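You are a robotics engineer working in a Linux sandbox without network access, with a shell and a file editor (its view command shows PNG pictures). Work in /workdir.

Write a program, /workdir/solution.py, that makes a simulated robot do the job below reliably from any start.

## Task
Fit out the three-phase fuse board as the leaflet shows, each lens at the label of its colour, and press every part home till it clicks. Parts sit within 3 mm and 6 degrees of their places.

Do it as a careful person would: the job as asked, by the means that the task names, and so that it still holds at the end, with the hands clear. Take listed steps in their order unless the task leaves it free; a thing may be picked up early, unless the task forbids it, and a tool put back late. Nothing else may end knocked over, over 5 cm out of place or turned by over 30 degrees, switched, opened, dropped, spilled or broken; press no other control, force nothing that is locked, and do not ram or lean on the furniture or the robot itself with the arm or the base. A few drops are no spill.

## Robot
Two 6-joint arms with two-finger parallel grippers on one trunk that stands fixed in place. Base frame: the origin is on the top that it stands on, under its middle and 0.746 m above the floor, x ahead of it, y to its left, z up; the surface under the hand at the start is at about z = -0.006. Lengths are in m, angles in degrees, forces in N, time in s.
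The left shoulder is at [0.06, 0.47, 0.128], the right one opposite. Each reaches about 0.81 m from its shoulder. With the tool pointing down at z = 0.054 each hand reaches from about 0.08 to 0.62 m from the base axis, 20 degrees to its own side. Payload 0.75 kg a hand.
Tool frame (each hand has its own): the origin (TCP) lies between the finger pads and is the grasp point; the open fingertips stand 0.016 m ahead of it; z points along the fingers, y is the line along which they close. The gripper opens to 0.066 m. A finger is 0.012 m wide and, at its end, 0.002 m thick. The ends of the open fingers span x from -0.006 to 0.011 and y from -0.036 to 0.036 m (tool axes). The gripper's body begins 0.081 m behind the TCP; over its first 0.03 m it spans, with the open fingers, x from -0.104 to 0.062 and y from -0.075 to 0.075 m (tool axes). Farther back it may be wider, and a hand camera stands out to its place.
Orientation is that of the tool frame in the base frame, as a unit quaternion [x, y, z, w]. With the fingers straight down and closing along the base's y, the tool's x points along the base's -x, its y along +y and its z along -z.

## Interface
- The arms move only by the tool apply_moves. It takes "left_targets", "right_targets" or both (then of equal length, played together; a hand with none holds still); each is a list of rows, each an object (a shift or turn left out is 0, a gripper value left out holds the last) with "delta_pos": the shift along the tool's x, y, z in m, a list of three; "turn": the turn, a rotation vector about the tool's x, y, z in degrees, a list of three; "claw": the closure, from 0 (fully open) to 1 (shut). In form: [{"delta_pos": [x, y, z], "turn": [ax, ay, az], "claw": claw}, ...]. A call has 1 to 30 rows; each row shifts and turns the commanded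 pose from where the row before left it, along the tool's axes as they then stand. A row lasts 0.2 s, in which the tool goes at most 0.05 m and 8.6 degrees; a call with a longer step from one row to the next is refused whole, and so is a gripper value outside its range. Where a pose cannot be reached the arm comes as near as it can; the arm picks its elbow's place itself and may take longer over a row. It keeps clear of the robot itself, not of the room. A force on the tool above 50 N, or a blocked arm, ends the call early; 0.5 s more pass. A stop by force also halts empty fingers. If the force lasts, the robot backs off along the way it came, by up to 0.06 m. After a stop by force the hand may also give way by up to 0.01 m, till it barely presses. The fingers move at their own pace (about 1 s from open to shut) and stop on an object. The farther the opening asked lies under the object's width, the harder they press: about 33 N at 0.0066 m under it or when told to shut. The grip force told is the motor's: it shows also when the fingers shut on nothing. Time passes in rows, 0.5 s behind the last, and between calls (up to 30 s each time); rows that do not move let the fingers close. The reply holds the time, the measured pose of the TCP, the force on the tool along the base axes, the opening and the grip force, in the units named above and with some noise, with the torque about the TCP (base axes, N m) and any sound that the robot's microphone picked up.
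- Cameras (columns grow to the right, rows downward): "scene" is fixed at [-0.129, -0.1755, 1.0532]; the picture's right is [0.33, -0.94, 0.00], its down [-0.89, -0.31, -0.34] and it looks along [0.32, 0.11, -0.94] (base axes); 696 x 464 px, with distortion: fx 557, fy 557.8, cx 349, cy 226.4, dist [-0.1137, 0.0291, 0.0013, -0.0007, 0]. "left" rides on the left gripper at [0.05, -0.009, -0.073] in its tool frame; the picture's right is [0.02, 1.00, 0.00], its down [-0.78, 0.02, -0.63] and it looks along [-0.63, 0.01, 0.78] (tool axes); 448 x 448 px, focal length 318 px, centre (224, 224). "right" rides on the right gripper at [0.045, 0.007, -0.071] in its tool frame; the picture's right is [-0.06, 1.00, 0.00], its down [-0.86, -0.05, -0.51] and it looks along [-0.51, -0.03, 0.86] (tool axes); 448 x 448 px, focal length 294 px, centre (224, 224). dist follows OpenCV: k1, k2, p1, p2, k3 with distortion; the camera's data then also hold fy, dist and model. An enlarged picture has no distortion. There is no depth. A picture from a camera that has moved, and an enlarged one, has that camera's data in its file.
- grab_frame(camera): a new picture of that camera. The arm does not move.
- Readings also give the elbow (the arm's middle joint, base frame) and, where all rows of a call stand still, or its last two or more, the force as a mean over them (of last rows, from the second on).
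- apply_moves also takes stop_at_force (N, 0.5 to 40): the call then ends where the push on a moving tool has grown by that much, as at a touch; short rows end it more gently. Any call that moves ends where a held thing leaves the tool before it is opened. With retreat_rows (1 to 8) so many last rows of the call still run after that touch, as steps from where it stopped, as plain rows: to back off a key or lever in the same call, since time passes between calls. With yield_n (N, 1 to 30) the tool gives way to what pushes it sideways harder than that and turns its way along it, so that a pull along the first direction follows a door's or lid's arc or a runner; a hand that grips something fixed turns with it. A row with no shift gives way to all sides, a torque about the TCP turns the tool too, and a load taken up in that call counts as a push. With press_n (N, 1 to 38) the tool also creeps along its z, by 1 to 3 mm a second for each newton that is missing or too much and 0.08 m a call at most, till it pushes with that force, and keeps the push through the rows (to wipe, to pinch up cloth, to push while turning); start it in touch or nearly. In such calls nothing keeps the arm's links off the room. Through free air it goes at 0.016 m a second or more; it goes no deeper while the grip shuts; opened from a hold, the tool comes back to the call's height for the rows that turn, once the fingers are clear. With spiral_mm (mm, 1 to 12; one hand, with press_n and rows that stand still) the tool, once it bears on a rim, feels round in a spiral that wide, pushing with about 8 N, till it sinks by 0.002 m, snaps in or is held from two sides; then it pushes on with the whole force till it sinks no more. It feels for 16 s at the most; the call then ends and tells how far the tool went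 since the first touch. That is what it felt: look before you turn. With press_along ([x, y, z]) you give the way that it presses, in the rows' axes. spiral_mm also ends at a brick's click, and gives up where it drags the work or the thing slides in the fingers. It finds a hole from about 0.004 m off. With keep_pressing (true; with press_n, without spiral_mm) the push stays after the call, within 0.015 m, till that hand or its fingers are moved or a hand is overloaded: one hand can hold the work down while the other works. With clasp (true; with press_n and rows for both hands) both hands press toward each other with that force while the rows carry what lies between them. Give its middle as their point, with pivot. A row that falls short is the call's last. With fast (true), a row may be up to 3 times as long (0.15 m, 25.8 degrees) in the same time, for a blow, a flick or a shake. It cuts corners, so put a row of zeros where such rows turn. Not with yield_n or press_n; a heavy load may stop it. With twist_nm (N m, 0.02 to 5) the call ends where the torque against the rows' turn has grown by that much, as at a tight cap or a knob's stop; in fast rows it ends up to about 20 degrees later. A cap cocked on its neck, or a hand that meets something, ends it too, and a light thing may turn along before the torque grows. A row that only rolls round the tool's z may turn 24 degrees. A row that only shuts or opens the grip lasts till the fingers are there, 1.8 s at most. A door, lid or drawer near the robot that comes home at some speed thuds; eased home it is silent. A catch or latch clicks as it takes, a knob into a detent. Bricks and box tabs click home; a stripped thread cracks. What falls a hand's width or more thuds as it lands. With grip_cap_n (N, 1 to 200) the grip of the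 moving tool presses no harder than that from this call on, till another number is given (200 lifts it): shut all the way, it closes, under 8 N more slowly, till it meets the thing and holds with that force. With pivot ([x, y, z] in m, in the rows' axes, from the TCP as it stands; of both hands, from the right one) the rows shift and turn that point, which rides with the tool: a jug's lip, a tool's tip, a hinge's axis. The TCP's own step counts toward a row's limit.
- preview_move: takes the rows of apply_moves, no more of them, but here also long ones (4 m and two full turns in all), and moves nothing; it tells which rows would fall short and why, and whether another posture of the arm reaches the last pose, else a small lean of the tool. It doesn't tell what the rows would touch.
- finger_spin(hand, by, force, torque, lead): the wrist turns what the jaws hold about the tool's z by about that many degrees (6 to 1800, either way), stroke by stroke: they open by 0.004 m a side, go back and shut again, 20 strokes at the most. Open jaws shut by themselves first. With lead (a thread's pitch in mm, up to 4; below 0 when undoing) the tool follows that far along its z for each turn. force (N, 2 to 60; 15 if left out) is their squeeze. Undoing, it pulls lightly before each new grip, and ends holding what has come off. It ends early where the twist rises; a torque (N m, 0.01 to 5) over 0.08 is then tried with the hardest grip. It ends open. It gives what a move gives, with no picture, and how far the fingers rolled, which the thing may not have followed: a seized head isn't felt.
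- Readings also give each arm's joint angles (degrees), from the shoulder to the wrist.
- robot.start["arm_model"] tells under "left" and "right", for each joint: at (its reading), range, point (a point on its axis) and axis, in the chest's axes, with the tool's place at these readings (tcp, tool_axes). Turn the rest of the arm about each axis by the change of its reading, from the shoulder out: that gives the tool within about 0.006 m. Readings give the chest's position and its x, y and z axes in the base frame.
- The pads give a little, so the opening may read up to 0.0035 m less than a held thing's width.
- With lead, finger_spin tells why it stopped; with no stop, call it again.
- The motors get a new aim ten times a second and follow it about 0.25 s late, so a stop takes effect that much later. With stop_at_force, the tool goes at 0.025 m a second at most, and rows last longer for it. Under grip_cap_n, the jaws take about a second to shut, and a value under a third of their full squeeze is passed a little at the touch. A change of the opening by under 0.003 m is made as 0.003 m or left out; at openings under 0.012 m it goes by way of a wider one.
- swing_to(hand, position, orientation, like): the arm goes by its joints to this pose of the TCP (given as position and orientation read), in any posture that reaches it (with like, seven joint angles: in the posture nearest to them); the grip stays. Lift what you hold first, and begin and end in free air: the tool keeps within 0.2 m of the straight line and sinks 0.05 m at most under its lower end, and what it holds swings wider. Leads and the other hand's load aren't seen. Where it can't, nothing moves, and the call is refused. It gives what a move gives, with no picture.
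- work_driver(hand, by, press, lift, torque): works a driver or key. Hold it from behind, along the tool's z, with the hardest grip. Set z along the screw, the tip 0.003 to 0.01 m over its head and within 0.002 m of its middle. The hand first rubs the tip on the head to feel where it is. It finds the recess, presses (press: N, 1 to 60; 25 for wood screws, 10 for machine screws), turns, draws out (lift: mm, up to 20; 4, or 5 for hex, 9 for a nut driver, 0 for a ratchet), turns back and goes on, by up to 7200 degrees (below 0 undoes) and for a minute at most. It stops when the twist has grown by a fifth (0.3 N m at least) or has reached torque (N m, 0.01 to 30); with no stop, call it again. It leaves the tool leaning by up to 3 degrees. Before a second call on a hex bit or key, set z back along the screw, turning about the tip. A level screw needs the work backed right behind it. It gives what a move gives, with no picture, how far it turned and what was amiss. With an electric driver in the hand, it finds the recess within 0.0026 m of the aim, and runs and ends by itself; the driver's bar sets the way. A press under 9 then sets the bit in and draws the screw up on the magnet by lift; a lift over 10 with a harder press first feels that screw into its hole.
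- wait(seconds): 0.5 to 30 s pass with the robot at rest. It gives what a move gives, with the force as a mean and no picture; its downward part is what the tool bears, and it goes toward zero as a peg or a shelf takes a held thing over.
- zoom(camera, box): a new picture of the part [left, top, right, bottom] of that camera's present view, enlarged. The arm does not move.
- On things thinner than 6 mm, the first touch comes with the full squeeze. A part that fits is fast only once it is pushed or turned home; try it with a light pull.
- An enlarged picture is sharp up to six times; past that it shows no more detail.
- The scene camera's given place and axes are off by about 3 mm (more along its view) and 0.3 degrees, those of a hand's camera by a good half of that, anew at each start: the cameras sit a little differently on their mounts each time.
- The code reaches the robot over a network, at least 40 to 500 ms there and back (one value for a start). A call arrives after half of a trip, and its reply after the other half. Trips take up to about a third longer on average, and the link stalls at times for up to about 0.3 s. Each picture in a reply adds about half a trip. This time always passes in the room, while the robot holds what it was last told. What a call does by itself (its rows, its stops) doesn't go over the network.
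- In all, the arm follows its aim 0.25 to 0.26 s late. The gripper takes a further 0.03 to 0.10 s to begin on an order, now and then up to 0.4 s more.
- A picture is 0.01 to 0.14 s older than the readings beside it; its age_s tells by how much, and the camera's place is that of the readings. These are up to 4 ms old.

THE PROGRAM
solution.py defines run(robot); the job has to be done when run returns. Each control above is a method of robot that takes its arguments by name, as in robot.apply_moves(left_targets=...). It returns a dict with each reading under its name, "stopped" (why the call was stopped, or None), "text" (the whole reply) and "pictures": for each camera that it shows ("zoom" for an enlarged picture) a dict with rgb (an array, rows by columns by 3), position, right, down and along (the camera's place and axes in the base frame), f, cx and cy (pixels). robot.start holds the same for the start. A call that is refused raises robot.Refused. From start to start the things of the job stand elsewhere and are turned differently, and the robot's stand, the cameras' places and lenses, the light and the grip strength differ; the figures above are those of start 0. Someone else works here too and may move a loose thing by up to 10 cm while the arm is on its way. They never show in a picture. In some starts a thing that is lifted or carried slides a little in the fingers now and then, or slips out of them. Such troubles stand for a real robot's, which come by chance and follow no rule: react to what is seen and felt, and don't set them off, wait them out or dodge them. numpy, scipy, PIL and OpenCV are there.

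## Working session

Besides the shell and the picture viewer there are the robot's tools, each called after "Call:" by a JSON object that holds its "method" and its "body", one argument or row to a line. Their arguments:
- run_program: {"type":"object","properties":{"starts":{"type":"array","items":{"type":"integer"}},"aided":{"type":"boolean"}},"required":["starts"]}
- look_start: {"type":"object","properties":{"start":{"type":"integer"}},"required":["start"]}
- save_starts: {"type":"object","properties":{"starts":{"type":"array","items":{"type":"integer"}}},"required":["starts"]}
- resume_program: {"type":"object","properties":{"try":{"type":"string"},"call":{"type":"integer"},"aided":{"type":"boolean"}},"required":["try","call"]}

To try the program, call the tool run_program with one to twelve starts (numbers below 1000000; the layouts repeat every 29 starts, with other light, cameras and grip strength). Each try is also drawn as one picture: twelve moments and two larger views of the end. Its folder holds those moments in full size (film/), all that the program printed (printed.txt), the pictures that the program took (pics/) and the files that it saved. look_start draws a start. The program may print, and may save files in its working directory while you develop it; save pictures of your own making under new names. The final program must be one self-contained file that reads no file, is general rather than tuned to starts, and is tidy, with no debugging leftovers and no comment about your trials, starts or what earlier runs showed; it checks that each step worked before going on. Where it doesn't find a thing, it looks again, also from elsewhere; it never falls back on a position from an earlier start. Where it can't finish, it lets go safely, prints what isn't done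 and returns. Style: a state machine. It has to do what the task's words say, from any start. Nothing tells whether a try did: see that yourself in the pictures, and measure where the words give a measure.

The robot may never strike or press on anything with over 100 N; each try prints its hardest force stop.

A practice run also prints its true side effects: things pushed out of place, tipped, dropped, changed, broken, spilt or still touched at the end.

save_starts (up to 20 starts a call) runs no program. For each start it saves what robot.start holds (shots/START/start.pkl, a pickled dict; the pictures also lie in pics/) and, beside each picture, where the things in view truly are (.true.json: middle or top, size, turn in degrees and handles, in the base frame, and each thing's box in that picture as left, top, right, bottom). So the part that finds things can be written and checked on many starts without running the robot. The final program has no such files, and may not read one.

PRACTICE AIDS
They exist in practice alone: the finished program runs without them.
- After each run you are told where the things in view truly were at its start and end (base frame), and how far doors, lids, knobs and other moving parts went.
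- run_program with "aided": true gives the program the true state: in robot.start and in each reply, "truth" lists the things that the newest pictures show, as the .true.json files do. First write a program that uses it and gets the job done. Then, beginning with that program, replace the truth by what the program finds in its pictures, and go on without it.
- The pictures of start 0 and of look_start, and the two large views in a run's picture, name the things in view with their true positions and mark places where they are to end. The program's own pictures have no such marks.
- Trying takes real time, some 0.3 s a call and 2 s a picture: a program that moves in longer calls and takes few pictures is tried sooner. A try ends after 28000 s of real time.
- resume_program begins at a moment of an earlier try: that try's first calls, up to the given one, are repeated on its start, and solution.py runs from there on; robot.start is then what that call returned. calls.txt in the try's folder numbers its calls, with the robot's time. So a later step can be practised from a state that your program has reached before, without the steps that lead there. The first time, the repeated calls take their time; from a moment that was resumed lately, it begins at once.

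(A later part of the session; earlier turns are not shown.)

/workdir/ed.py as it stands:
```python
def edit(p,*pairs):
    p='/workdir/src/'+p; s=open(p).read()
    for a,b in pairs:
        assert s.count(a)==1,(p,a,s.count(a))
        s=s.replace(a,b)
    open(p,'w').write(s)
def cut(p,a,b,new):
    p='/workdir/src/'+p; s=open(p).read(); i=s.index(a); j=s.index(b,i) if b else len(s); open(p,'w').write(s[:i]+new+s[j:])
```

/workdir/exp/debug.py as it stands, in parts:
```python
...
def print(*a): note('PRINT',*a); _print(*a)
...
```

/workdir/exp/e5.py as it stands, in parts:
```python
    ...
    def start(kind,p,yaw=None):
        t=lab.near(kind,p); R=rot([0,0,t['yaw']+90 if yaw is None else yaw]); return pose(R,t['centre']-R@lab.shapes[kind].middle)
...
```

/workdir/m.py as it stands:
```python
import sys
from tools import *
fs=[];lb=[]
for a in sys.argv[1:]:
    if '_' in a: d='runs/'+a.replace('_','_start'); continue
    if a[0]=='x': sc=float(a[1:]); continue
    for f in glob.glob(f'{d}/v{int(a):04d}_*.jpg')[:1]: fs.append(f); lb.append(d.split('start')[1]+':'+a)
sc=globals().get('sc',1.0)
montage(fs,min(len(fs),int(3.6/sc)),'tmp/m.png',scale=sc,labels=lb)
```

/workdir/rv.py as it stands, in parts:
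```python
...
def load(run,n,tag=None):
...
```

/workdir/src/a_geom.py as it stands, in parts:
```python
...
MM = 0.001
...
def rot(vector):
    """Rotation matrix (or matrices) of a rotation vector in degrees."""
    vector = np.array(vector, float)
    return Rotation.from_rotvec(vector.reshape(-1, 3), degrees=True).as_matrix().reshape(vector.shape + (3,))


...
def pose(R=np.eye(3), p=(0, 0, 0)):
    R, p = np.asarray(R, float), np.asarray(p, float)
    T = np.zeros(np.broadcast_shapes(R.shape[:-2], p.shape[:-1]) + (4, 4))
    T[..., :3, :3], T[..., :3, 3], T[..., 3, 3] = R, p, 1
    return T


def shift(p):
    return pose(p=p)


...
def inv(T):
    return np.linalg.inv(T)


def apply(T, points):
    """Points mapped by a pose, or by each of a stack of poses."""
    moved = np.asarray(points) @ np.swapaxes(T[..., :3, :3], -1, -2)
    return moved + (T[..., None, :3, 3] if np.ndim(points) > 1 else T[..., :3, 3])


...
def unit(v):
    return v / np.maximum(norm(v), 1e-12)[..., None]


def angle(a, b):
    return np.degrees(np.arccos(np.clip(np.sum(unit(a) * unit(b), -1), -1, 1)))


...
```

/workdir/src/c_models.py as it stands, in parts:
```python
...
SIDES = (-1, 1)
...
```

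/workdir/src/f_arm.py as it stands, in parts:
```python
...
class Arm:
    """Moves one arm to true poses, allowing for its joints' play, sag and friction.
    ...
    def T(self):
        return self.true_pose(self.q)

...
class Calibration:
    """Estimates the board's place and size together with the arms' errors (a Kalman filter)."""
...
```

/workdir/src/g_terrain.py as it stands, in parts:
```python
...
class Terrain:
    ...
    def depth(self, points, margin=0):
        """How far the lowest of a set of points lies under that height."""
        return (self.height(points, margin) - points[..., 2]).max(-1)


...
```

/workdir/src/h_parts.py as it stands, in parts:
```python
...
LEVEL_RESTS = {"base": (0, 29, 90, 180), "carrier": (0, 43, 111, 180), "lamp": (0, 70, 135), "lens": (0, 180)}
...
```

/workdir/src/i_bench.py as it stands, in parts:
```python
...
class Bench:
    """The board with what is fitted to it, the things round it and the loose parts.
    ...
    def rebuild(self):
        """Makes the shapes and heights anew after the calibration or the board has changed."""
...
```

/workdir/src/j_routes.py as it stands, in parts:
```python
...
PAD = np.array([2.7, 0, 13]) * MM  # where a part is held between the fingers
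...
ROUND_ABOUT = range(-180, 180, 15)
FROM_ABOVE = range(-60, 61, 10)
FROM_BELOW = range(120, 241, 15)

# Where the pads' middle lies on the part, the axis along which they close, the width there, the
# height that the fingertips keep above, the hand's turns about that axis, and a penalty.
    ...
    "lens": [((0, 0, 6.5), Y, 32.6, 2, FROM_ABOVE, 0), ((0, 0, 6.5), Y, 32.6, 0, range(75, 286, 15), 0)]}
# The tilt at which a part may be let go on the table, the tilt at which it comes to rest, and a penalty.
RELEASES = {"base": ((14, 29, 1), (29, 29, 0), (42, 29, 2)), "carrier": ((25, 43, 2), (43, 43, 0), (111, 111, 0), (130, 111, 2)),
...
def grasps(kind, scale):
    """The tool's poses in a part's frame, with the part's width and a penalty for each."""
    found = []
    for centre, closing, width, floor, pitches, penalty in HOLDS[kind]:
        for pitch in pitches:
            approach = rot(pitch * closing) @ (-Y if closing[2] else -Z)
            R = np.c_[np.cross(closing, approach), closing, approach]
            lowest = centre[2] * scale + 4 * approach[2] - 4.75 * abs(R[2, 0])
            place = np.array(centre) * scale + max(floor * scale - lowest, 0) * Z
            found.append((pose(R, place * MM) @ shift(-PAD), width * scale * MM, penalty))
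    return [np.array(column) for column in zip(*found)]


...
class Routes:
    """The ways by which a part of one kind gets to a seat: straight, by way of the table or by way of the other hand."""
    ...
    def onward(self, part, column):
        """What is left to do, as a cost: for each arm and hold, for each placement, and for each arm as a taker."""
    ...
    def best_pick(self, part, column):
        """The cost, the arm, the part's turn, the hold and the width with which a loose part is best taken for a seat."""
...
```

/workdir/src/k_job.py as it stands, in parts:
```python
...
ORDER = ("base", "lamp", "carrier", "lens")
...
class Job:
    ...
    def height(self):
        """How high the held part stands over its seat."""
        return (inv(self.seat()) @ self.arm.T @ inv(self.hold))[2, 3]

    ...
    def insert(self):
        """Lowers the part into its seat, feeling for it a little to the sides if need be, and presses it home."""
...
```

View /workdir/tmp/m.png

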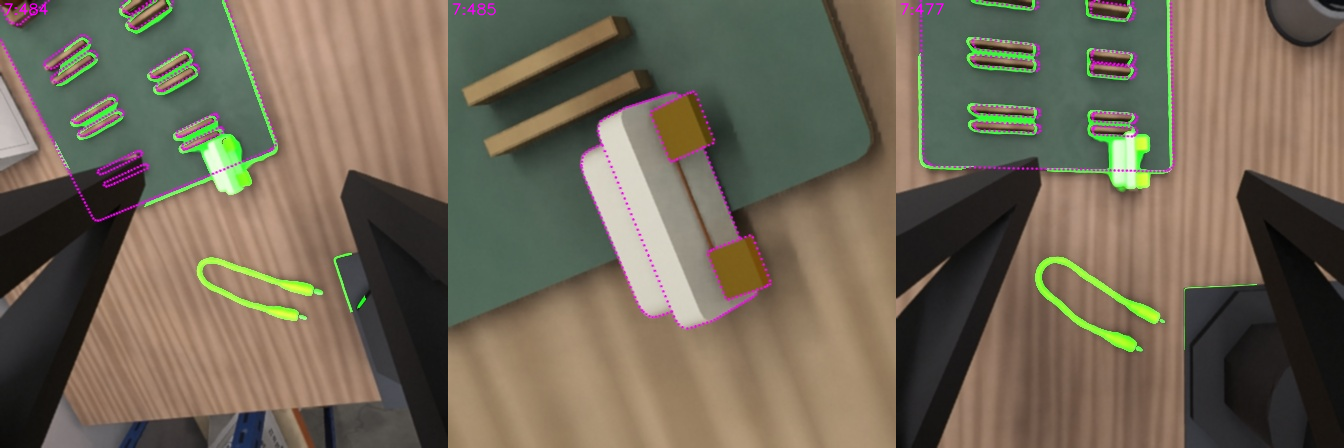

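```bash
cd /workdir && cat > exp/t_cover.py <<'EOF'
import sys,time; sys.path.insert(0,'/workdir')
from rv import *
KIND={'porcelain fuse base':'base','panel lamp body':'lamp','porcelain fuse carrier':'carrier','lamp lens':'lens'}
class P: pass
def desc(G):
    c=apply(G,PAD)/MM; ax='xyz'[np.abs(G[:3,1]).argmax()]
    return f"{ax}({c[0]:.0f},{c[1]:.0f},{c[2]:.0f})p{angle(G[:3,2],-Z):.0f}"
emp={k:[] for k in ORDER}; boards=[]
for f in sorted(glob.glob('/workdir/shots/*/pics/000_scene.true.json')):
    d=json.load(open(f)); d=d if isinstance(d,list) else d['things']
    b=[t for t in d if t['name']=='three-phase fuse board'][0]; s=b['size'][0]/0.24
    B=pose(rot((b['yaw']+90)*Z),np.array(b['centre'])+[0,0,0.02*s]); boards.append((f.split('/')[3],B,s))
    for t in d:
        if t['name'] in KIND: emp[KIND[t['name']]].append((apply(inv(B),np.array(t['centre']))/s,t['tilt'],np.array(t['centre'])))
if __name__=='__main__':
  if sys.argv[1]=='emp':
    for k in emp:
        a=np.array([e[0] for e in emp[k]]); w=np.array([e[2] for e in emp[k]]); print(k,len(a),a.min(0),a.max(0),w.min(0),w.max(0),dict(zip(*[x.tolist() for x in np.unique([e[1] for e in emp[k]],return_counts=True)])))
    sys.exit()
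  rng=np.random.default_rng(int(sys.argv[1])); tot={}
  for i in rng.choice(len(boards),int(sys.argv[2]),replace=False):
    st,B,s=boards[i]; r=P(); r.start=pickle.load(open(f'/workdir/shots/{st}/start.pkl','rb'))
    arms=[Arm(r,'left'),Arm(r,'right')]; b=Bench(arms,Calibration(arms,B,s)); b.leaflet={k:shift([0.155,0.22*k,0]) for k in SIDES}; b.rebuild()
    for kind in sys.argv[3:] or ORDER:
        ro=Routes(kind,b,arms); sh=b.shapes[kind]; on={c:ro.onward(None,c) for c in range(3)}; ro.onward=lambda p,c:on[c]; n=0
        while n<60:
            p0,tilt,_=emp[kind][rng.integers(len(emp[kind]))]
            tilt=min(LEVEL_RESTS[kind],key=lambda t:abs(t-tilt))
            if tilt==0 and kind in('base','carrier'): continue
            c=apply(B,p0*s+[*rng.normal(size=2)*0.025,0]); R=rot(rng.uniform(0,360)*Z)@rot(tilt*X); T=pose(R,c-R@sh.middle)
            pts=apply(T,sh.point); T=shift(b.fixed.depth(pts)*Z)@T; low=apply(T,sh.hull)[:,2].min()
            if abs(low-b.fixed.height(c))>0.001 or low>B[2,3]-0.03: continue
            n+=1; p=P(); p.kind=kind; p.T=T; col=rng.integers(3); cost,arm,S,G,w=ro.best_pick(p,col)
            tot.setdefault((kind,tilt),[]).append(cost)
            if not np.isfinite(cost): print(st,kind,tilt,'col',col,'w',c[:2],'b',apply(inv(B),c)[:2]/s,'zdir',(B[:3,:3].T@R)[:2,2],'onward',[np.isfinite(on[col][0][a]).sum() for a in arms])
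  for k,v in sorted(tot.items()): v=np.array(v); print(k,len(v),'inf',np.isinf(v).sum(),np.percentile(np.minimum(v,999),[50,90,99]))
EOF
export OMP_NUM_THREADS=1 OPENBLAS_NUM_THREADS=1; python3 exp/t_cover.py emp; (python3 exp/t_cover.py 1 5 > tmp/o1 & python3 exp/t_cover.py 2 5 > tmp/o2; wait); cat tmp/o1 tmp/o2 | sed 's/np.int64//g' | cut -c1-150
```

```text
base 119 [-0.17  0.02 -0.04] [ 0.2   0.42 -0.02] [ 0.16 -0.03  0.01] [0.55 0.48 0.03] {0: 50, 3: 3, 4: 2, 6: 1, 13: 1, 14: 2, 15: 6, 16: 2, 17: 1, 18: 1, 21: 1, 22: 2, 23: 3, 24: 4, 29: 29, 30: 1, 33: 2, 34: 1, 35: 1, 90: 6}
lamp 118 [-0.25 -0.43 -0.04] [ 0.16 -0.02 -0.02] [ 0.09 -0.52  0.01] [ 0.55 -0.02  0.04] {0: 98, 4: 1, 5: 13, 6: 2, 69: 1, 70: 3}
carrier 118 [-0.19 -0.04 -0.04] [ 0.18  0.44 -0.02] [ 0.13 -0.09  0.01] [0.52 0.53 0.03] {0: 27, 43: 5, 91: 3, 92: 1, 101: 1, 102: 1, 103: 2, 110: 2, 111: 60, 113: 1, 114: 5, 120: 1, 180: 9}
lens 116 [-0.16 -0.44 -0.04] [-0.   -0.15 -0.03] [ 0.17 -0.54  0.  ] [ 0.36 -0.07  0.02] {0: 110, 24: 1, 27: 1, 31: 1, 154: 1, 180: 2}
25 base 29 col 2 w [0.49 0.39] b [0.18 0.34] zdir [ 0.19 -0.45] onward [(97), (97)]
25 base 29 col 1 w [0.47 0.34] b [0.15 0.28] zdir [-0.48  0.01] onward [(97), (97)]
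25 base 29 col 0 w [0.52 0.36] b [0.21 0.3 ] zdir [ 0.25 -0.41] onward [(97), (97)]
25 carrier 111 col 1 w [0.21 0.29] b [-0.12  0.26] zdir [ 0.12 -0.93] onward [(68), (68)]
1 base 29 col 0 w [0.51 0.32] b [0.17 0.29] zdir [ 0.36 -0.32] onward [(97), (97)]
1 base 90 col 1 w [0.53 0.31] b [0.2  0.28] zdir [ 0.63 -0.78] onward [(97), (97)]
1 carrier 111 col 1 w [0.22 0.28] b [-0.12  0.25] zdir [ 0.28 -0.89] onward [(68), (68)]
34 base 29 col 1 w [0.42 0.09] b [0.11 0.15] zdir [-0.3  -0.38] onward [(97), (97)]
34 base 29 col 0 w [0.43 0.15] b [0.13 0.2 ] zdir [ 0.42 -0.24] onward [(97), (97)]
34 base 29 col 1 w [0.49 0.25] b [0.21 0.3 ] zdir [ 0.24 -0.42] onward [(97), (97)]
34 carrier 111 col 1 w [0.44 0.29] b [0.17 0.34] zdir [-0.26 -0.9 ] onward [(68), (68)]
7 base 29 col 2 w [0.43 0.04] b [0.12 0.18] zdir [ 0.44 -0.21] onward [(97), (97)]
7 base 29 col 1 w [0.42 0.06] b [0.11 0.2 ] zdir [ 0.48 -0.07] onward [(97), (97)]
7 base 29 col 1 w [0.5  0.19] b [0.2  0.34] zdir [ 0.34 -0.35] onward [(97), (97)]
7 base 29 col 1 w [0.54 0.2 ] b [0.24 0.34] zdir [ 0.04 -0.48] onward [(97), (97)]
7 carrier 111 col 0 w [0.26 0.26] b [-0.06  0.41] zdir [-0.92 -0.16] onward [(68), (68)]
24 base 29 col 0 w [0.47 0.13] b [0.12 0.16] zdir [ 0.12 -0.47] onward [(97), (97)]
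24 carrier 111 col 2 w [0.21 0.27] b [-0.17  0.28] zdir [-0.01 -0.93] onward [(68), (68)]
('base', 29) 256 inf 12 [  3.17  12.05 999.  ]
('base', 90) 44 inf 1 [ 14.5   15.49 579.17]
('carrier', 43) 23 inf 0 [ 7.5  11.11 13.56]
('carrier', 111) 231 inf 5 [ 15.09  23.75 999.  ]
('carrier', 180) 46 inf 0 [26.07 26.31 32.49]
('lamp', 0) 290 inf 0 [0.   5.33 6.88]
('lamp', 70) 10 inf 0 [ 8.41 11.68 11.91]
('lens', 0) 291 inf 0 [0.59 5.33 7.57]
('lens', 180) 9 inf 0 [27.15 29.96 32.1 ]
19 base 29 col 2 w [0.43 0.12] b [0.11 0.16] zdir [-0.07 -0.48] onward [(97), (97)]
19 base 29 col 2 w [0.43 0.14] b [0.11 0.18] zdir [ 0.16 -0.46] onward [(97), (97)]
19 base 29 col 0 w [0.4  0.15] b [0.08 0.18] zdir [ 0.45 -0.18] onward [(97), (97)]
19 base 29 col 2 w [0.15 0.28] b [-0.19  0.3 ] zdir [-0.47  0.13] onward [(97), (97)]
19 carrier 111 col 0 w [0.28 0.34] b [-0.06  0.38] zdir [-0.93 -0.05] onward [(68), (68)]
19 carrier 111 col 0 w [0.27 0.34] b [-0.07  0.37] zdir [-0.84  0.42] onward [(68), (68)]
19 carrier 111 col 2 w [0.14 0.33] b [-0.2   0.35] zdir [-0.92  0.18] onward [(68), (68)]
19 lens 0 col 1 w [ 0.19 -0.4 ] b [-0.1 -0.4] zdir [0. 0.] onward [(22), (22)]
12 base 29 col 2 w [0.43 0.03] b [0.09 0.16] zdir [ 0.14 -0.47] onward [(97), (97)]
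12 base 29 col 0 w [0.44 0.06] b [0.1 0.2] zdir [ 0.47 -0.13] onward [(97), (97)]
12 base 29 col 1 w [0.47 0.05] b [0.13 0.19] zdir [ 0.45 -0.18] onward [(97), (97)]
12 base 29 col 0 w [0.45 0.08] b [0.11 0.22] zdir [ 0.45 -0.18] onward [(97), (97)]
12 base 29 col 0 w [0.51 0.21] b [0.19 0.34] zdir [ 0.16 -0.46] onward [(97), (97)]
36 base 29 col 0 w [0.48 0.16] b [0.17 0.3 ] zdir [ 0.24 -0.42] onward [(97), (97)]
36 base 29 col 2 w [0.49 0.21] b [0.19 0.35] zdir [ 0.44 -0.21] onward [(97), (97)]
36 carrier 111 col 0 w [ 0.16 -0.1 ] b [-0.17  0.03] zdir [-0.01 -0.93] onward [(68), (68)]
36 carrier 111 col 0 w [0.26 0.22] b [-0.05  0.38] zdir [ 0.82 -0.45] onward [(68), (68)]
17 base 29 col 1 w [0.23 0.45] b [-0.07  0.42] zdir [-0.47  0.12] onward [(97), (97)]
17 base 29 col 0 w [0.56 0.36] b [0.25 0.3 ] zdir [-0.08 -0.48] onward [(97), (97)]
17 base 29 col 0 w [0.45 0.22] b [0.12 0.17] zdir [0.48 0.03] onward [(97), (97)]
17 base 29 col 0 w [0.39 0.22] b [0.06 0.17] zdir [-0.02 -0.48] onward [(97), (97)]
17 carrier 111 col 1 w [0.16 0.39] b [-0.15  0.36] zdir [-0.9  -0.25] onward [(68), (68)]
23 base 29 col 0 w [0.46 0.14] b [0.12 0.15] zdir [0.45 0.18] onward [(97), (97)]
23 base 29 col 2 w [0.43 0.18] b [0.1 0.2] zdir [ 0.48 -0.08] onward [(97), (97)]
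23 base 29 col 0 w [0.42 0.16] b [0.09 0.18] zdir [ 0.22 -0.43] onward [(97), (97)]
23 base 29 col 0 w [0.19 0.37] b [-0.13  0.41] zdir [-0.43  0.22] onward [(97), (97)]
23 carrier 111 col 0 w [0.5  0.26] b [0.18 0.27] zdir [0.93 0.06] onward [(68), (68)]
23 carrier 111 col 0 w [0.21 0.37] b [-0.11  0.41] zdir [-0.91 -0.22] onward [(68), (68)]
23 carrier 111 col 1 w [0.26 0.34] b [-0.06  0.37] zdir [-0.92  0.18] onward [(68), (68)]
('base', 29) 264 inf 19 [  7.61  17.01 999.  ]
('base', 90) 36 inf 0 [14.5  16.1  22.99]
('carrier', 43) 21 inf 0 [ 7.5  10.84 10.84]
('carrier', 111) 225 inf 9 [ 14.84  24.2  999.  ]
('carrier', 180) 54 inf 0 [26.07 26.57 26.9 ]
('lamp', 0) 283 inf 0 [0.   2.37 6.28]
('lamp', 70) 17 inf 0 [ 6.02 11.61 15.9 ]
('lens', 0) 297 inf 1 [0.   2.37 6.93]
('lens', 180) 3 inf 0 [29.22 32.7  33.48]
```

```bash
cd /workdir && python3 - <<'EOF'
from ed import *
cut('j_routes.py',"# Where the pads' middle lies","# The tilt at which a part may be let go",'''ASLANT = rot(-29 * X) @ Y  # level, when a base leans on its pins

# Where the pads' middle lies on the part, the axis along which they close, the width there, the
# height that the fingertips keep above, the hand's turns about that axis, and a penalty.
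HOLDS = {
    "base": [((0, 0, 13), Y, 36, 2, FROM_ABOVE, 0), ((0, 0, 19), Y, 36, 2, FROM_ABOVE, 1.5), ((0, 0, 10), Y, 36, 2, FROM_BELOW, 1)]
    + [((24 * k, 0, 14), Y, 36, 2, ROUND_ABOUT, 3) for k in SIDES]
    + [((0, 9, 12), k * Z, 24, 0, range(-45, 46, 15), 1) for k in SIDES]
    + [((x, 0, 11), k * ASLANT, 42.4, 0, range(-45, 46, 15), 4 + abs(x) / 10) for k in SIDES for x in (-20, 0, 20)],
    "carrier": [((0, 0, 17), Y, 18, 12, range(-40, 41, 10), 0), ((0, 0, 18), X, 50, 12.5, FROM_ABOVE, 1),
                ((0, 0, 5), Y, 30, 1.5, FROM_ABOVE, 2), ((0, 0, 5), Y, 30, 0, FROM_BELOW, 1),
                ((0, 0, 5), X, 60, 0.5, ROUND_ABOUT, 2)]
    + [((0, 9 * k, 5), X, 60, 0.5, range(-60 * k, -151 * k, -15 * k), 4) for k in SIDES]
    + [((0, 4, 13), k * Z, 26, 0, range(-30, 31, 15), 6) for k in SIDES],
    "lamp": [((0, 0, 5), Y, 37.6, 1.5, FROM_ABOVE, 0), ((0, 0, 14), Y, 24, 10.3, range(-40, 41, 10), 3),
             ((0, 0, -13), Y, 21.8, -24, range(90, 271, 15), 1)],
    "lens": [((0, 0, 6.5), Y, 32.6, 2, FROM_ABOVE, 0), ((0, 0, 6.5), Y, 32.6, 0, range(75, 286, 15), 0),
             ((0, 0, 11), Y, 32.6, 2, range(-30, 31, 15), 4)]}
''')
edit('j_routes.py',('''            approach = rot(pitch * closing) @ (-Y if closing[2] else -Z)
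''','''            approach = rot(pitch * closing) @ (-Y if abs(closing[2]) == 1 else unit(closing * closing[2] - Z))
'''),('FROM_BELOW = range(120, 241, 15)\n\n','FROM_BELOW = range(120, 241, 15)\n'))
EOF
export OMP_NUM_THREADS=1 OPENBLAS_NUM_THREADS=1; (python3 exp/t_cover.py 1 8 base carrier > tmp/o1 & python3 exp/t_cover.py 2 8 base carrier > tmp/o2; wait); cat tmp/o1 tmp/o2 | sed 's/np.int64//g' | cut -c1-100
```

```text
4 base 29 col 1 w [0.51 0.22] b [0.17 0.27] zdir [ 0.34 -0.35] onward [(139), (139)]
4 base 29 col 0 w [0.54 0.25] b [0.21 0.3 ] zdir [ 0.27 -0.4 ] onward [(139), (139)]
1 base 90 col 1 w [0.53 0.31] b [0.2  0.28] zdir [ 0.63 -0.78] onward [(139), (139)]
7 base 29 col 0 w [0.41 0.01] b [0.1  0.15] zdir [-0.18 -0.45] onward [(139), (139)]
7 base 29 col 1 w [0.51 0.16] b [0.21 0.3 ] zdir [ 0.29 -0.39] onward [(139), (139)]
38 base 29 col 2 w [0.19 0.43] b [-0.17  0.32] zdir [-0.48  0.03] onward [(139), (139)]
13 base 29 col 2 w [0.55 0.3 ] b [0.22 0.31] zdir [ 0.18 -0.45] onward [(139), (139)]
32 base 29 col 2 w [0.16 0.41] b [-0.18  0.34] zdir [ 0.31 -0.37] onward [(139), (139)]
('base', 29) 412 inf 7 [  3.17  12.83 999.  ]
('base', 90) 68 inf 1 [ 14.5   14.54 341.  ]
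('carrier', 43) 21 inf 0 [ 7.45  8.53 14.41]
('carrier', 111) 379 inf 0 [14.44 19.36 28.84]
('carrier', 180) 80 inf 0 [26.07 27.36 32.92]
16 base 90 col 0 w [0.54 0.14] b [0.2  0.34] zdir [ 0.83 -0.55] onward [(139), (139)]
11 base 29 col 1 w [0.34 0.04] b [0.01 0.16] zdir [ 0.01 -0.48] onward [(139), (139)]
('base', 29) 424 inf 1 [ 4.41 12.83 14.7 ]
('base', 90) 56 inf 1 [ 14.11  14.52 471.92]
('carrier', 43) 39 inf 0 [ 7.5  10.84 11.73]
('carrier', 111) 348 inf 0 [14.44 18.5  24.71]
('carrier', 180) 93 inf 0 [26.07 26.32 39.41]
```

```bash
cd /workdir && L() { sed -n "$2" runs/015_start$1/log.txt | cut -c1-${3:-130}; echo; }; L 1 '278,313p'; L 1 '536,542p' 300; L 3 '240,243p;481,483p' 300; L 13 '158,178p' 300
```

```text
  closed 49.0 49.9
257 t408 STATE route
  hold 0.89 [-1.7 0.1 0.4] [-0.17 -0.38 0.18] -0.9
  route 6.05 10.3 53.3
258 t408 STATE align
  hover left [-59 31 63 8 103 27] lean 20.7
  hold 0.92 [-1.4 0.1 -0.1] [-0.05 -0.36 0.28] -0.9
  board 0.92 3299.3 [-0.52 0.38 -0.96] [-0.16 0.69 -0.00]
  hold 0.8 [-5.0 -0.1 2.7] [-0.1 22.4 0.2] -0.9
  board 0.92 2784.7 [-0.29 0.45 -0.91] [-0.02 0.55 0.04]
  miss 8.54 kin [-0.5 -1.1 19.0] seen [-0.5 3.4 17.3] [22.4 0.3 -0.1]
  hold 0.89 [-1.5 0.1 0.2] [-0.12 -0.55 0.11] -0.9
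  board 0.92 3541.1 [-0.78 0.34 -0.78] [-0.04 0.55 -0.04]
  miss 5.54 kin [0.0 2.5 16.7] seen [0.5 -0.4 20.7] [-22.2 0.0 0.0]
  hold 0.84 [-4.9 -0.1 2.7] [-0.2 18.8 0.1] -0.9
  board 0.91 2819.8 [-0.24 0.28 -0.97] [-0.00 0.49 0.04]
  miss 7.74 kin [0.6 -0.7 21.0] seen [-0.1 3.3 18.9] [19.1 -0.2 -0.2]
  PRINT align: the fuse carrier does not come over its seat
272 t425 STATE recover
274 t428 STATE route
  hold 0.7 [-1.4 -0.1 -2.1] [-0.1 21.4 0.2] -0.9
  route 4.01 11.5 53.8
275 t428 STATE align
  hover left [-55 18 82 -1 80 -150] lean 1.11
  hold 0.87 [-1.4 0.1 0.0] [-0.07 -0.45 0.20] -0.9
  board 0.9 2519.1 [-0.2 1.1 -0.4] [-0.31 0.34 0.10]
  hold 0.87 [-4.6 -0.0 2.1] [-0.2 17.0 0.3] -0.9
  board 0.89 2841.4 [-0.5 0.8 -1.0] [-0.04 0.23 0.03]
  miss 7.01 kin [0.3 0.6 17.5] seen [-0.1 2.9 14.2] [17.5 -0.3 -0.2]
  hold 0.83 [-2.4 0.1 0.3] [-0.1 2.3 0.2] -0.9
  board 0.87 2622.7 [-0.5 1.2 -0.8] [-0.02 0.24 -0.02]
  miss 3.74 kin [-1.0 1.5 21.4] seen [-0.6 -0.3 23.9] [-14.2 0.1 0.4]
  hold 0.8 [-4.4 -0.0 1.6] [-0.2 27.8 0.1] -0.9
  board 0.89 2678.6 [-0.47 0.82 -0.99] [-0.04 0.19 0.00]
  miss 10.1 kin [0.0 -1.5 17.0] seen [-0.4 4.3 17.4] [25.0 -0.0 -0.2]
  PRINT align: the fuse carrier does not come over its seat

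  push 0 [4.1 4.5 10.1] [-0.7 0.2 2.5] [-0.08 0.10 0.08]
  [ 496 apply_moves ['heard: snap']
  push 11.0 [5.6 7.1 13.8] [-0.6 0.1 2.0] [0.40 -0.11 0.33]
  [ 498 apply_moves ["right hand out of reach, approached as far as the arm can: row 1 (row 1: the arm can't take that pose from this posture; short by 0.0 m and 3.0 degrees)"]
499 t783 STATE verify
  board 0.91 2820.4 [-0.11 0.19 -0.53] [0.04 0.35 -0.17]
  verify lens True 1 [0.1 -0.1 1.6]

  [ 228 apply_moves ['heard: snap']
  push 15.0 [6.6 8.6 17.7] [0.6 0.9 -2.4] [-1.6 -0.7 -0.4]
  [ 230 apply_moves ["right hand out of reach, approached as far as the arm can: row 1 (row 1: the arm can't take that pose from this posture; short by 0.0 m and 3.0 degrees)"]
231 t339 STATE verify
  push 11.0 [4.2 8.6 12.2] [0.7 1.4 1.2] [2.2 -1.3 0.8]
  [ 444 apply_moves ["right hand out of reach, approached as far as the arm can: row 1 (row 1: the arm can't take that pose from this posture; short by 0.0 m and 3.0 degrees)"]
445 t638 STATE verify

  push 0 [1.7 1.6 3.3] [0.7 0.2 5.8] [0.08 -0.10 -0.16]
  push 0 [0.4 3.3 5.4] [0.04 -0.33 0.56] [0.03 0.05 0.02]
  push 11.0 [5.3 8.3 16.1] [0.11 -0.89 0.03] [-1.6 -0.5 -0.5]
  push 22.0 [0.1 -6.0 19.1] [0.2 -1.1 -0.0] [-1.8 -0.7 -0.8]
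  push 33.0 [7.3 4.5 29.8] [0.2 -1.4 0.0] [-2.8 -1.3 -1.3]
  push 42.2 [16.7 19.4 41.8] [0.4 -1.8 -0.2] [-3.0 -1.6 -1.3]
  [ 156 apply_moves ["right hand out of reach, approached as far as the arm can: row 1 (row 1: the arm can't take that pose from this posture; short by 0.0 m and 3.0 degrees)"]
157 t278 STATE verify
  board 0.98 2094.5 [-1.1 -0.6 0.5] [0.04 0.16 0.18]
  verify lamp False 0.9 [-0.03 -0.22 0.47]
158 t278 STATE press
  board 0.99 1243.6 [0.05 -0.18 -0.56] [-0.55 0.56 -0.08]
  push 0 [1.1 -2.4 2.6] [-0.2 -0.4 4.7] [-0.20 -0.21 -0.11]
  push 0 [-4.3 6.0 4.5] [-0.4 -0.1 1.7] [-0.19 -0.10 0.12]
  push 11.0 [-5.9 7.1 12.6] [-0.4 -0.0 1.4] [0.03 -0.10 -0.22]
  push 22.0 [5.2 -7.7 26.8] [-0.5 -0.2 1.0] [0.04 -0.10 -0.22]
  [ 170 apply_moves ['heard: snap']
  push 33.0 [9.4 -14.6 40.2] [-0.92 -0.19 0.01] [0.04 -0.10 -0.33]
173 t306 STATE verify
  board 0.99 1242.6 [0.15 -0.26 -0.49] [-0.53 0.57 -0.06]
  verify lamp True 0.8 [-0.3 -0.0 1.8]
```

```bash
cd /workdir && L() { sed -n "$2" runs/015_start$1/log.txt | cut -c1-${3:-130}; echo; }; L 13 '316,343p' ; L 5 '232,239p;533,540p;572,579p;655,662p'; L 11 '200,206p;466,477p'; ls runs/015_start1 | grep -E "v02(5[89]|6|7|8)" | tr '\n' ' '; python3 m.py 015_1 259 261 265 269 275 281 x1.0
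```

```text
  board 0.9 3338.7 [-0.45 -0.80 0.20] [0.20 0.31 0.15]
  miss 1.74 kin [-1.4 -0.3 16.4] seen [-1.1 -1.1 15.4] [-0.47 -0.08 0.31]
300 t528 STATE insert
  peck 0 0 [0.9 -0.1 15.6] 12.7
  push 0 [-2.5 -6.2 0.7] [0.2 -0.8 11.9] [-0.28 0.06 -0.09]
  push 0 [7.0 11.5 3.2] [-0.0 -1.7 10.1] [-0.28 0.06 -0.07]
  push 0 [0.1 -1.9 6.5] [-0.0 -1.6 9.8] [-0.28 0.05 0.09]
  push 4 [-4.7 -11.2 2.7] [-0.1 -1.4 6.5] [-0.52 -0.02 -0.08]
  push 4 [5.6 11.4 6.2] [-0.3 -1.5 6.5] [0.29 -0.52 -0.02]
  push 15.0 [-5.0 -3.6 13.9] [-0.2 -1.5 6.2] [-0.45 -0.44 0.05]
  push 26.0 [5.9 23.4 21.8] [-0.6 -1.2 5.3] [-0.7 -1.3 0.0]
  push 37.0 [-1.1 10.2 28.8] [-1.0 -1.5 1.3] [-1.4 -2.0 0.4]
  [ 311 apply_moves ['heard: pop', 'stopped in row 1 (right hand): the force on the tool passed its limit at 50 N (the readings ar
  [ 312 apply_moves ['heard: snap']
313 t545 STATE verify
  board 0.93 3404.8 [-0.0 -1.5 0.2] [0.32 0.26 0.21]
  verify carrier False 0.69 [-0.47 -0.54 0.95]
314 t545 STATE press
  board 0.86 2330.7 [0.5 -1.2 -0.4] [-0.24 0.46 0.12]
  push 0 [0.5 -0.4 3.1] [-0.2 -0.5 4.2] [-0.06 0.11 0.03]
  push 0 [-1.7 0.8 6.4] [-0.1 -0.6 1.2] [-0.06 0.11 0.03]
  [ 324 apply_moves ['heard: snap']
  push 11.0 [-0.4 0.4 16.5] [0.79 0.04 -0.11] [0.17 -0.12 -0.08]
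327 t570 STATE verify
  board 0.88 2480.5 [0.4 -1.3 -0.5] [-0.29 0.44 0.08]
  verify carrier True 0.66 [0.21 0.09 0.70]
328 t570 STATE choose
  choose carrier 2 26.5 left [0.34 0.39 0.01] tilt 179.4 x(0,5)p150 lean 30.2

  push 0 [3.4 4.2 -1.3] [0.1 0.1 18.7] [0.06 0.19 -0.04]
  push 0 [0.9 3.3 3.1] [0.4 0.2 10.1] [-0.06 0.20 -0.17]
  push 0 [0.0 1.8 5.2] [-0.4 0.1 3.6] [0.05 0.08 -0.19]
  push 0 [3.5 6.8 11.1] [-1.1 -0.4 2.5] [-0.27 0.33 -0.06]
  push 11.0 [-2.6 -5.8 13.2] [-0.9 -0.5 2.3] [-0.86 -0.78 -0.45]
  push 22.0 [10.4 11.0 25.4] [0.42 -0.56 -0.16] [-1.2 -1.7 -0.8]
  push 33.0 [15.2 17.4 26.9] [1.1 -0.3 -1.2] [-1.8 -2.1 -1.1]
  [ 230 apply_moves ['stopped in row 1 (right hand): the force on the tool passed its limit at 50 N (the readings are from after t
  push 4 [8.3 11.4 1.7] [0.9 -1.6 12.5] [-0.50 -0.21 -0.16]
  push 8 [-0.2 -2.3 5.2] [-0.2 -2.6 8.9] [-0.76 -0.46 0.13]
  push 8 [5.3 5.0 13.2] [-0.2 -2.4 6.1] [-0.84 -0.37 0.13]
  push 8 [-0.5 -4.5 17.4] [-0.2 -2.5 5.6] [-0.91 -0.29 0.14]
  push 19.0 [-2.1 -11.8 20.2] [-0.4 -2.9 4.8] [-1.0 -1.0 -0.4]
  push 30.0 [7.2 2.5 30.5] [-0.0 -3.7 3.8] [-2.2 -1.7 -0.9]
  push 38.8 [-2.4 -17.0 34.2] [-0.3 -4.4 1.6] [-2.3 -1.9 -1.3]
  [ 536 apply_moves ['stopped in row 1 (right hand): the force on the tool passed its limit at 54 N (the readings are from after t
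567 t795 STATE insert
  peck 0 0 [-0.3 -0.2 9.7] 7.72
  push 0 [0.4 0.6 3.8] [-1.2 0.2 8.5] [-0.18 0.23 0.16]
  push 4 [-0.4 -1.6 2.2] [-1.0 0.1 4.5] [-0.09 0.10 0.15]
  push 4 [4.3 7.1 13.4] [-1.1 -0.2 3.9] [-0.29 0.26 0.27]
  push 15.0 [1.2 -0.6 14.8] [-1.0 -0.3 3.6] [-1.0 -0.2 -0.5]
  push 26.0 [2.0 0.2 22.4] [1.1 0.1 -0.2] [-1.2 -1.0 -0.4]
  [ 575 apply_moves ['stopped in row 1 (right hand): the force on the tool passed its limit at 50 N (the readings are from after t
  peck 0 0 [0.8 -0.0 9.5] 7.72
  push 0 [1.8 0.7 3.0] [-0.5 0.3 7.5] [-0.14 0.47 -0.33]
  push 0 [-5.9 -7.1 -0.4] [-0.7 0.4 6.5] [-0.15 0.36 -0.22]
  push 4 [-2.6 -3.2 0.6] [-0.6 0.2 3.7] [0.06 0.11 -0.22]
  push 4 [2.6 2.9 11.4] [-0.9 -0.0 2.1] [-0.04 0.24 -0.23]
  push 4 [3.1 3.3 11.8] [-1.2 -0.2 2.2] [-0.03 0.35 -0.11]
  push 15.0 [-4.6 -4.2 13.7] [-1.1 -0.2 2.1] [-0.05 0.12 -0.11]
  [ 660 apply_moves ['stopped in row 1 (right hand): the force on the tool passed its limit at 50 N (the readings are from after t

  push 0 [1.1 2.3 4.2] [-0.2 0.4 10.2] [0.26 -0.08 -0.30]
  push 0 [-6.6 -9.9 1.0] [-0.9 -0.0 2.1] [0.03 0.04 -0.23]
  push 0 [4.0 5.4 7.3] [-0.3 0.4 2.2] [0.15 0.03 -0.11]
  push 11.0 [2.2 1.9 17.5] [-0.2 0.5 2.1] [0.26 -0.09 -0.11]
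  push 22.0 [-7.5 -10.3 20.5] [-0.3 0.4 2.0] [0.39 0.25 -0.11]
  push 33.0 [-1.9 -5.5 31.9] [-0.55 0.15 0.88] [0.39 0.36 -0.23]
  [ 201 apply_moves ['stopped in row 1 (right hand): the force on the tool passed its limit at 50 N (the readings are from after t
447 t659 STATE insert
  peck 0 0 [1.0 0.1 8.6] 7.46
  push 0 [12.9 15.1 1.8] [0.7 -0.4 8.6] [0.21 -0.38 -0.17]
  push 4 [-7.9 -11.1 4.0] [0.0 -0.7 8.9] [0.22 -0.15 -0.06]
  push 8 [-3.0 -4.7 5.8] [-1.1 0.4 2.6] [-0.23 0.21 0.16]
  push 8 [8.6 11.8 6.6] [-1.3 0.2 2.5] [0.32 -0.27 0.01]
  push 19.0 [-3.1 -3.3 21.0] [-1.1 0.4 1.7] [0.22 0.08 -0.09]
  push 30.0 [6.5 6.8 33.7] [-1.2 -0.0 -0.6] [0.35 0.41 -0.21]
  [ 456 apply_moves ['stopped in row 1 (right hand): the force on the tool passed its limit at 50 N (the readings are from after t
  [ 457 apply_moves ['heard: snap']
458 t671 STATE verify
  board 0.89 2460.6 [0.9 -0.3 -1.3] [-0.35 0.40 0.16]

v0258_hold.jpg v0260_board.jpg v0264_board.jpg v0268_board.jpg v0272_board.jpg v0277_board.jpg v0281_board.jpg v0285_board.jpg v0289_board.jpg 
```

```bash
cd /workdir && ls && wc -l src/*.py && cat build.sh
```

```text
__pycache__
build.sh
dev.py
ed.py
exp
lg.sh
m.py
pics
runs
rv.py
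shots
solution.py
src
start0
stats.py
tmp
tools.py
    94 src/a_geom.py
   103 src/b_shape.py
   104 src/c_models.py
   211 src/d_view.py
    77 src/e_kin.py
   209 src/f_arm.py
    97 src/g_terrain.py
   114 src/h_parts.py
   152 src/i_bench.py
   206 src/j_routes.py
   523 src/k_job.py
  1890 total
cd /workdir
if [ "$1" = final ]; then cat src/*.py | grep -v '#D$' > solution.py; else cat src/*.py exp/debug.py $1 > solution.py; fi
python3 -m py_compile solution.py && wc -l solution.py
```

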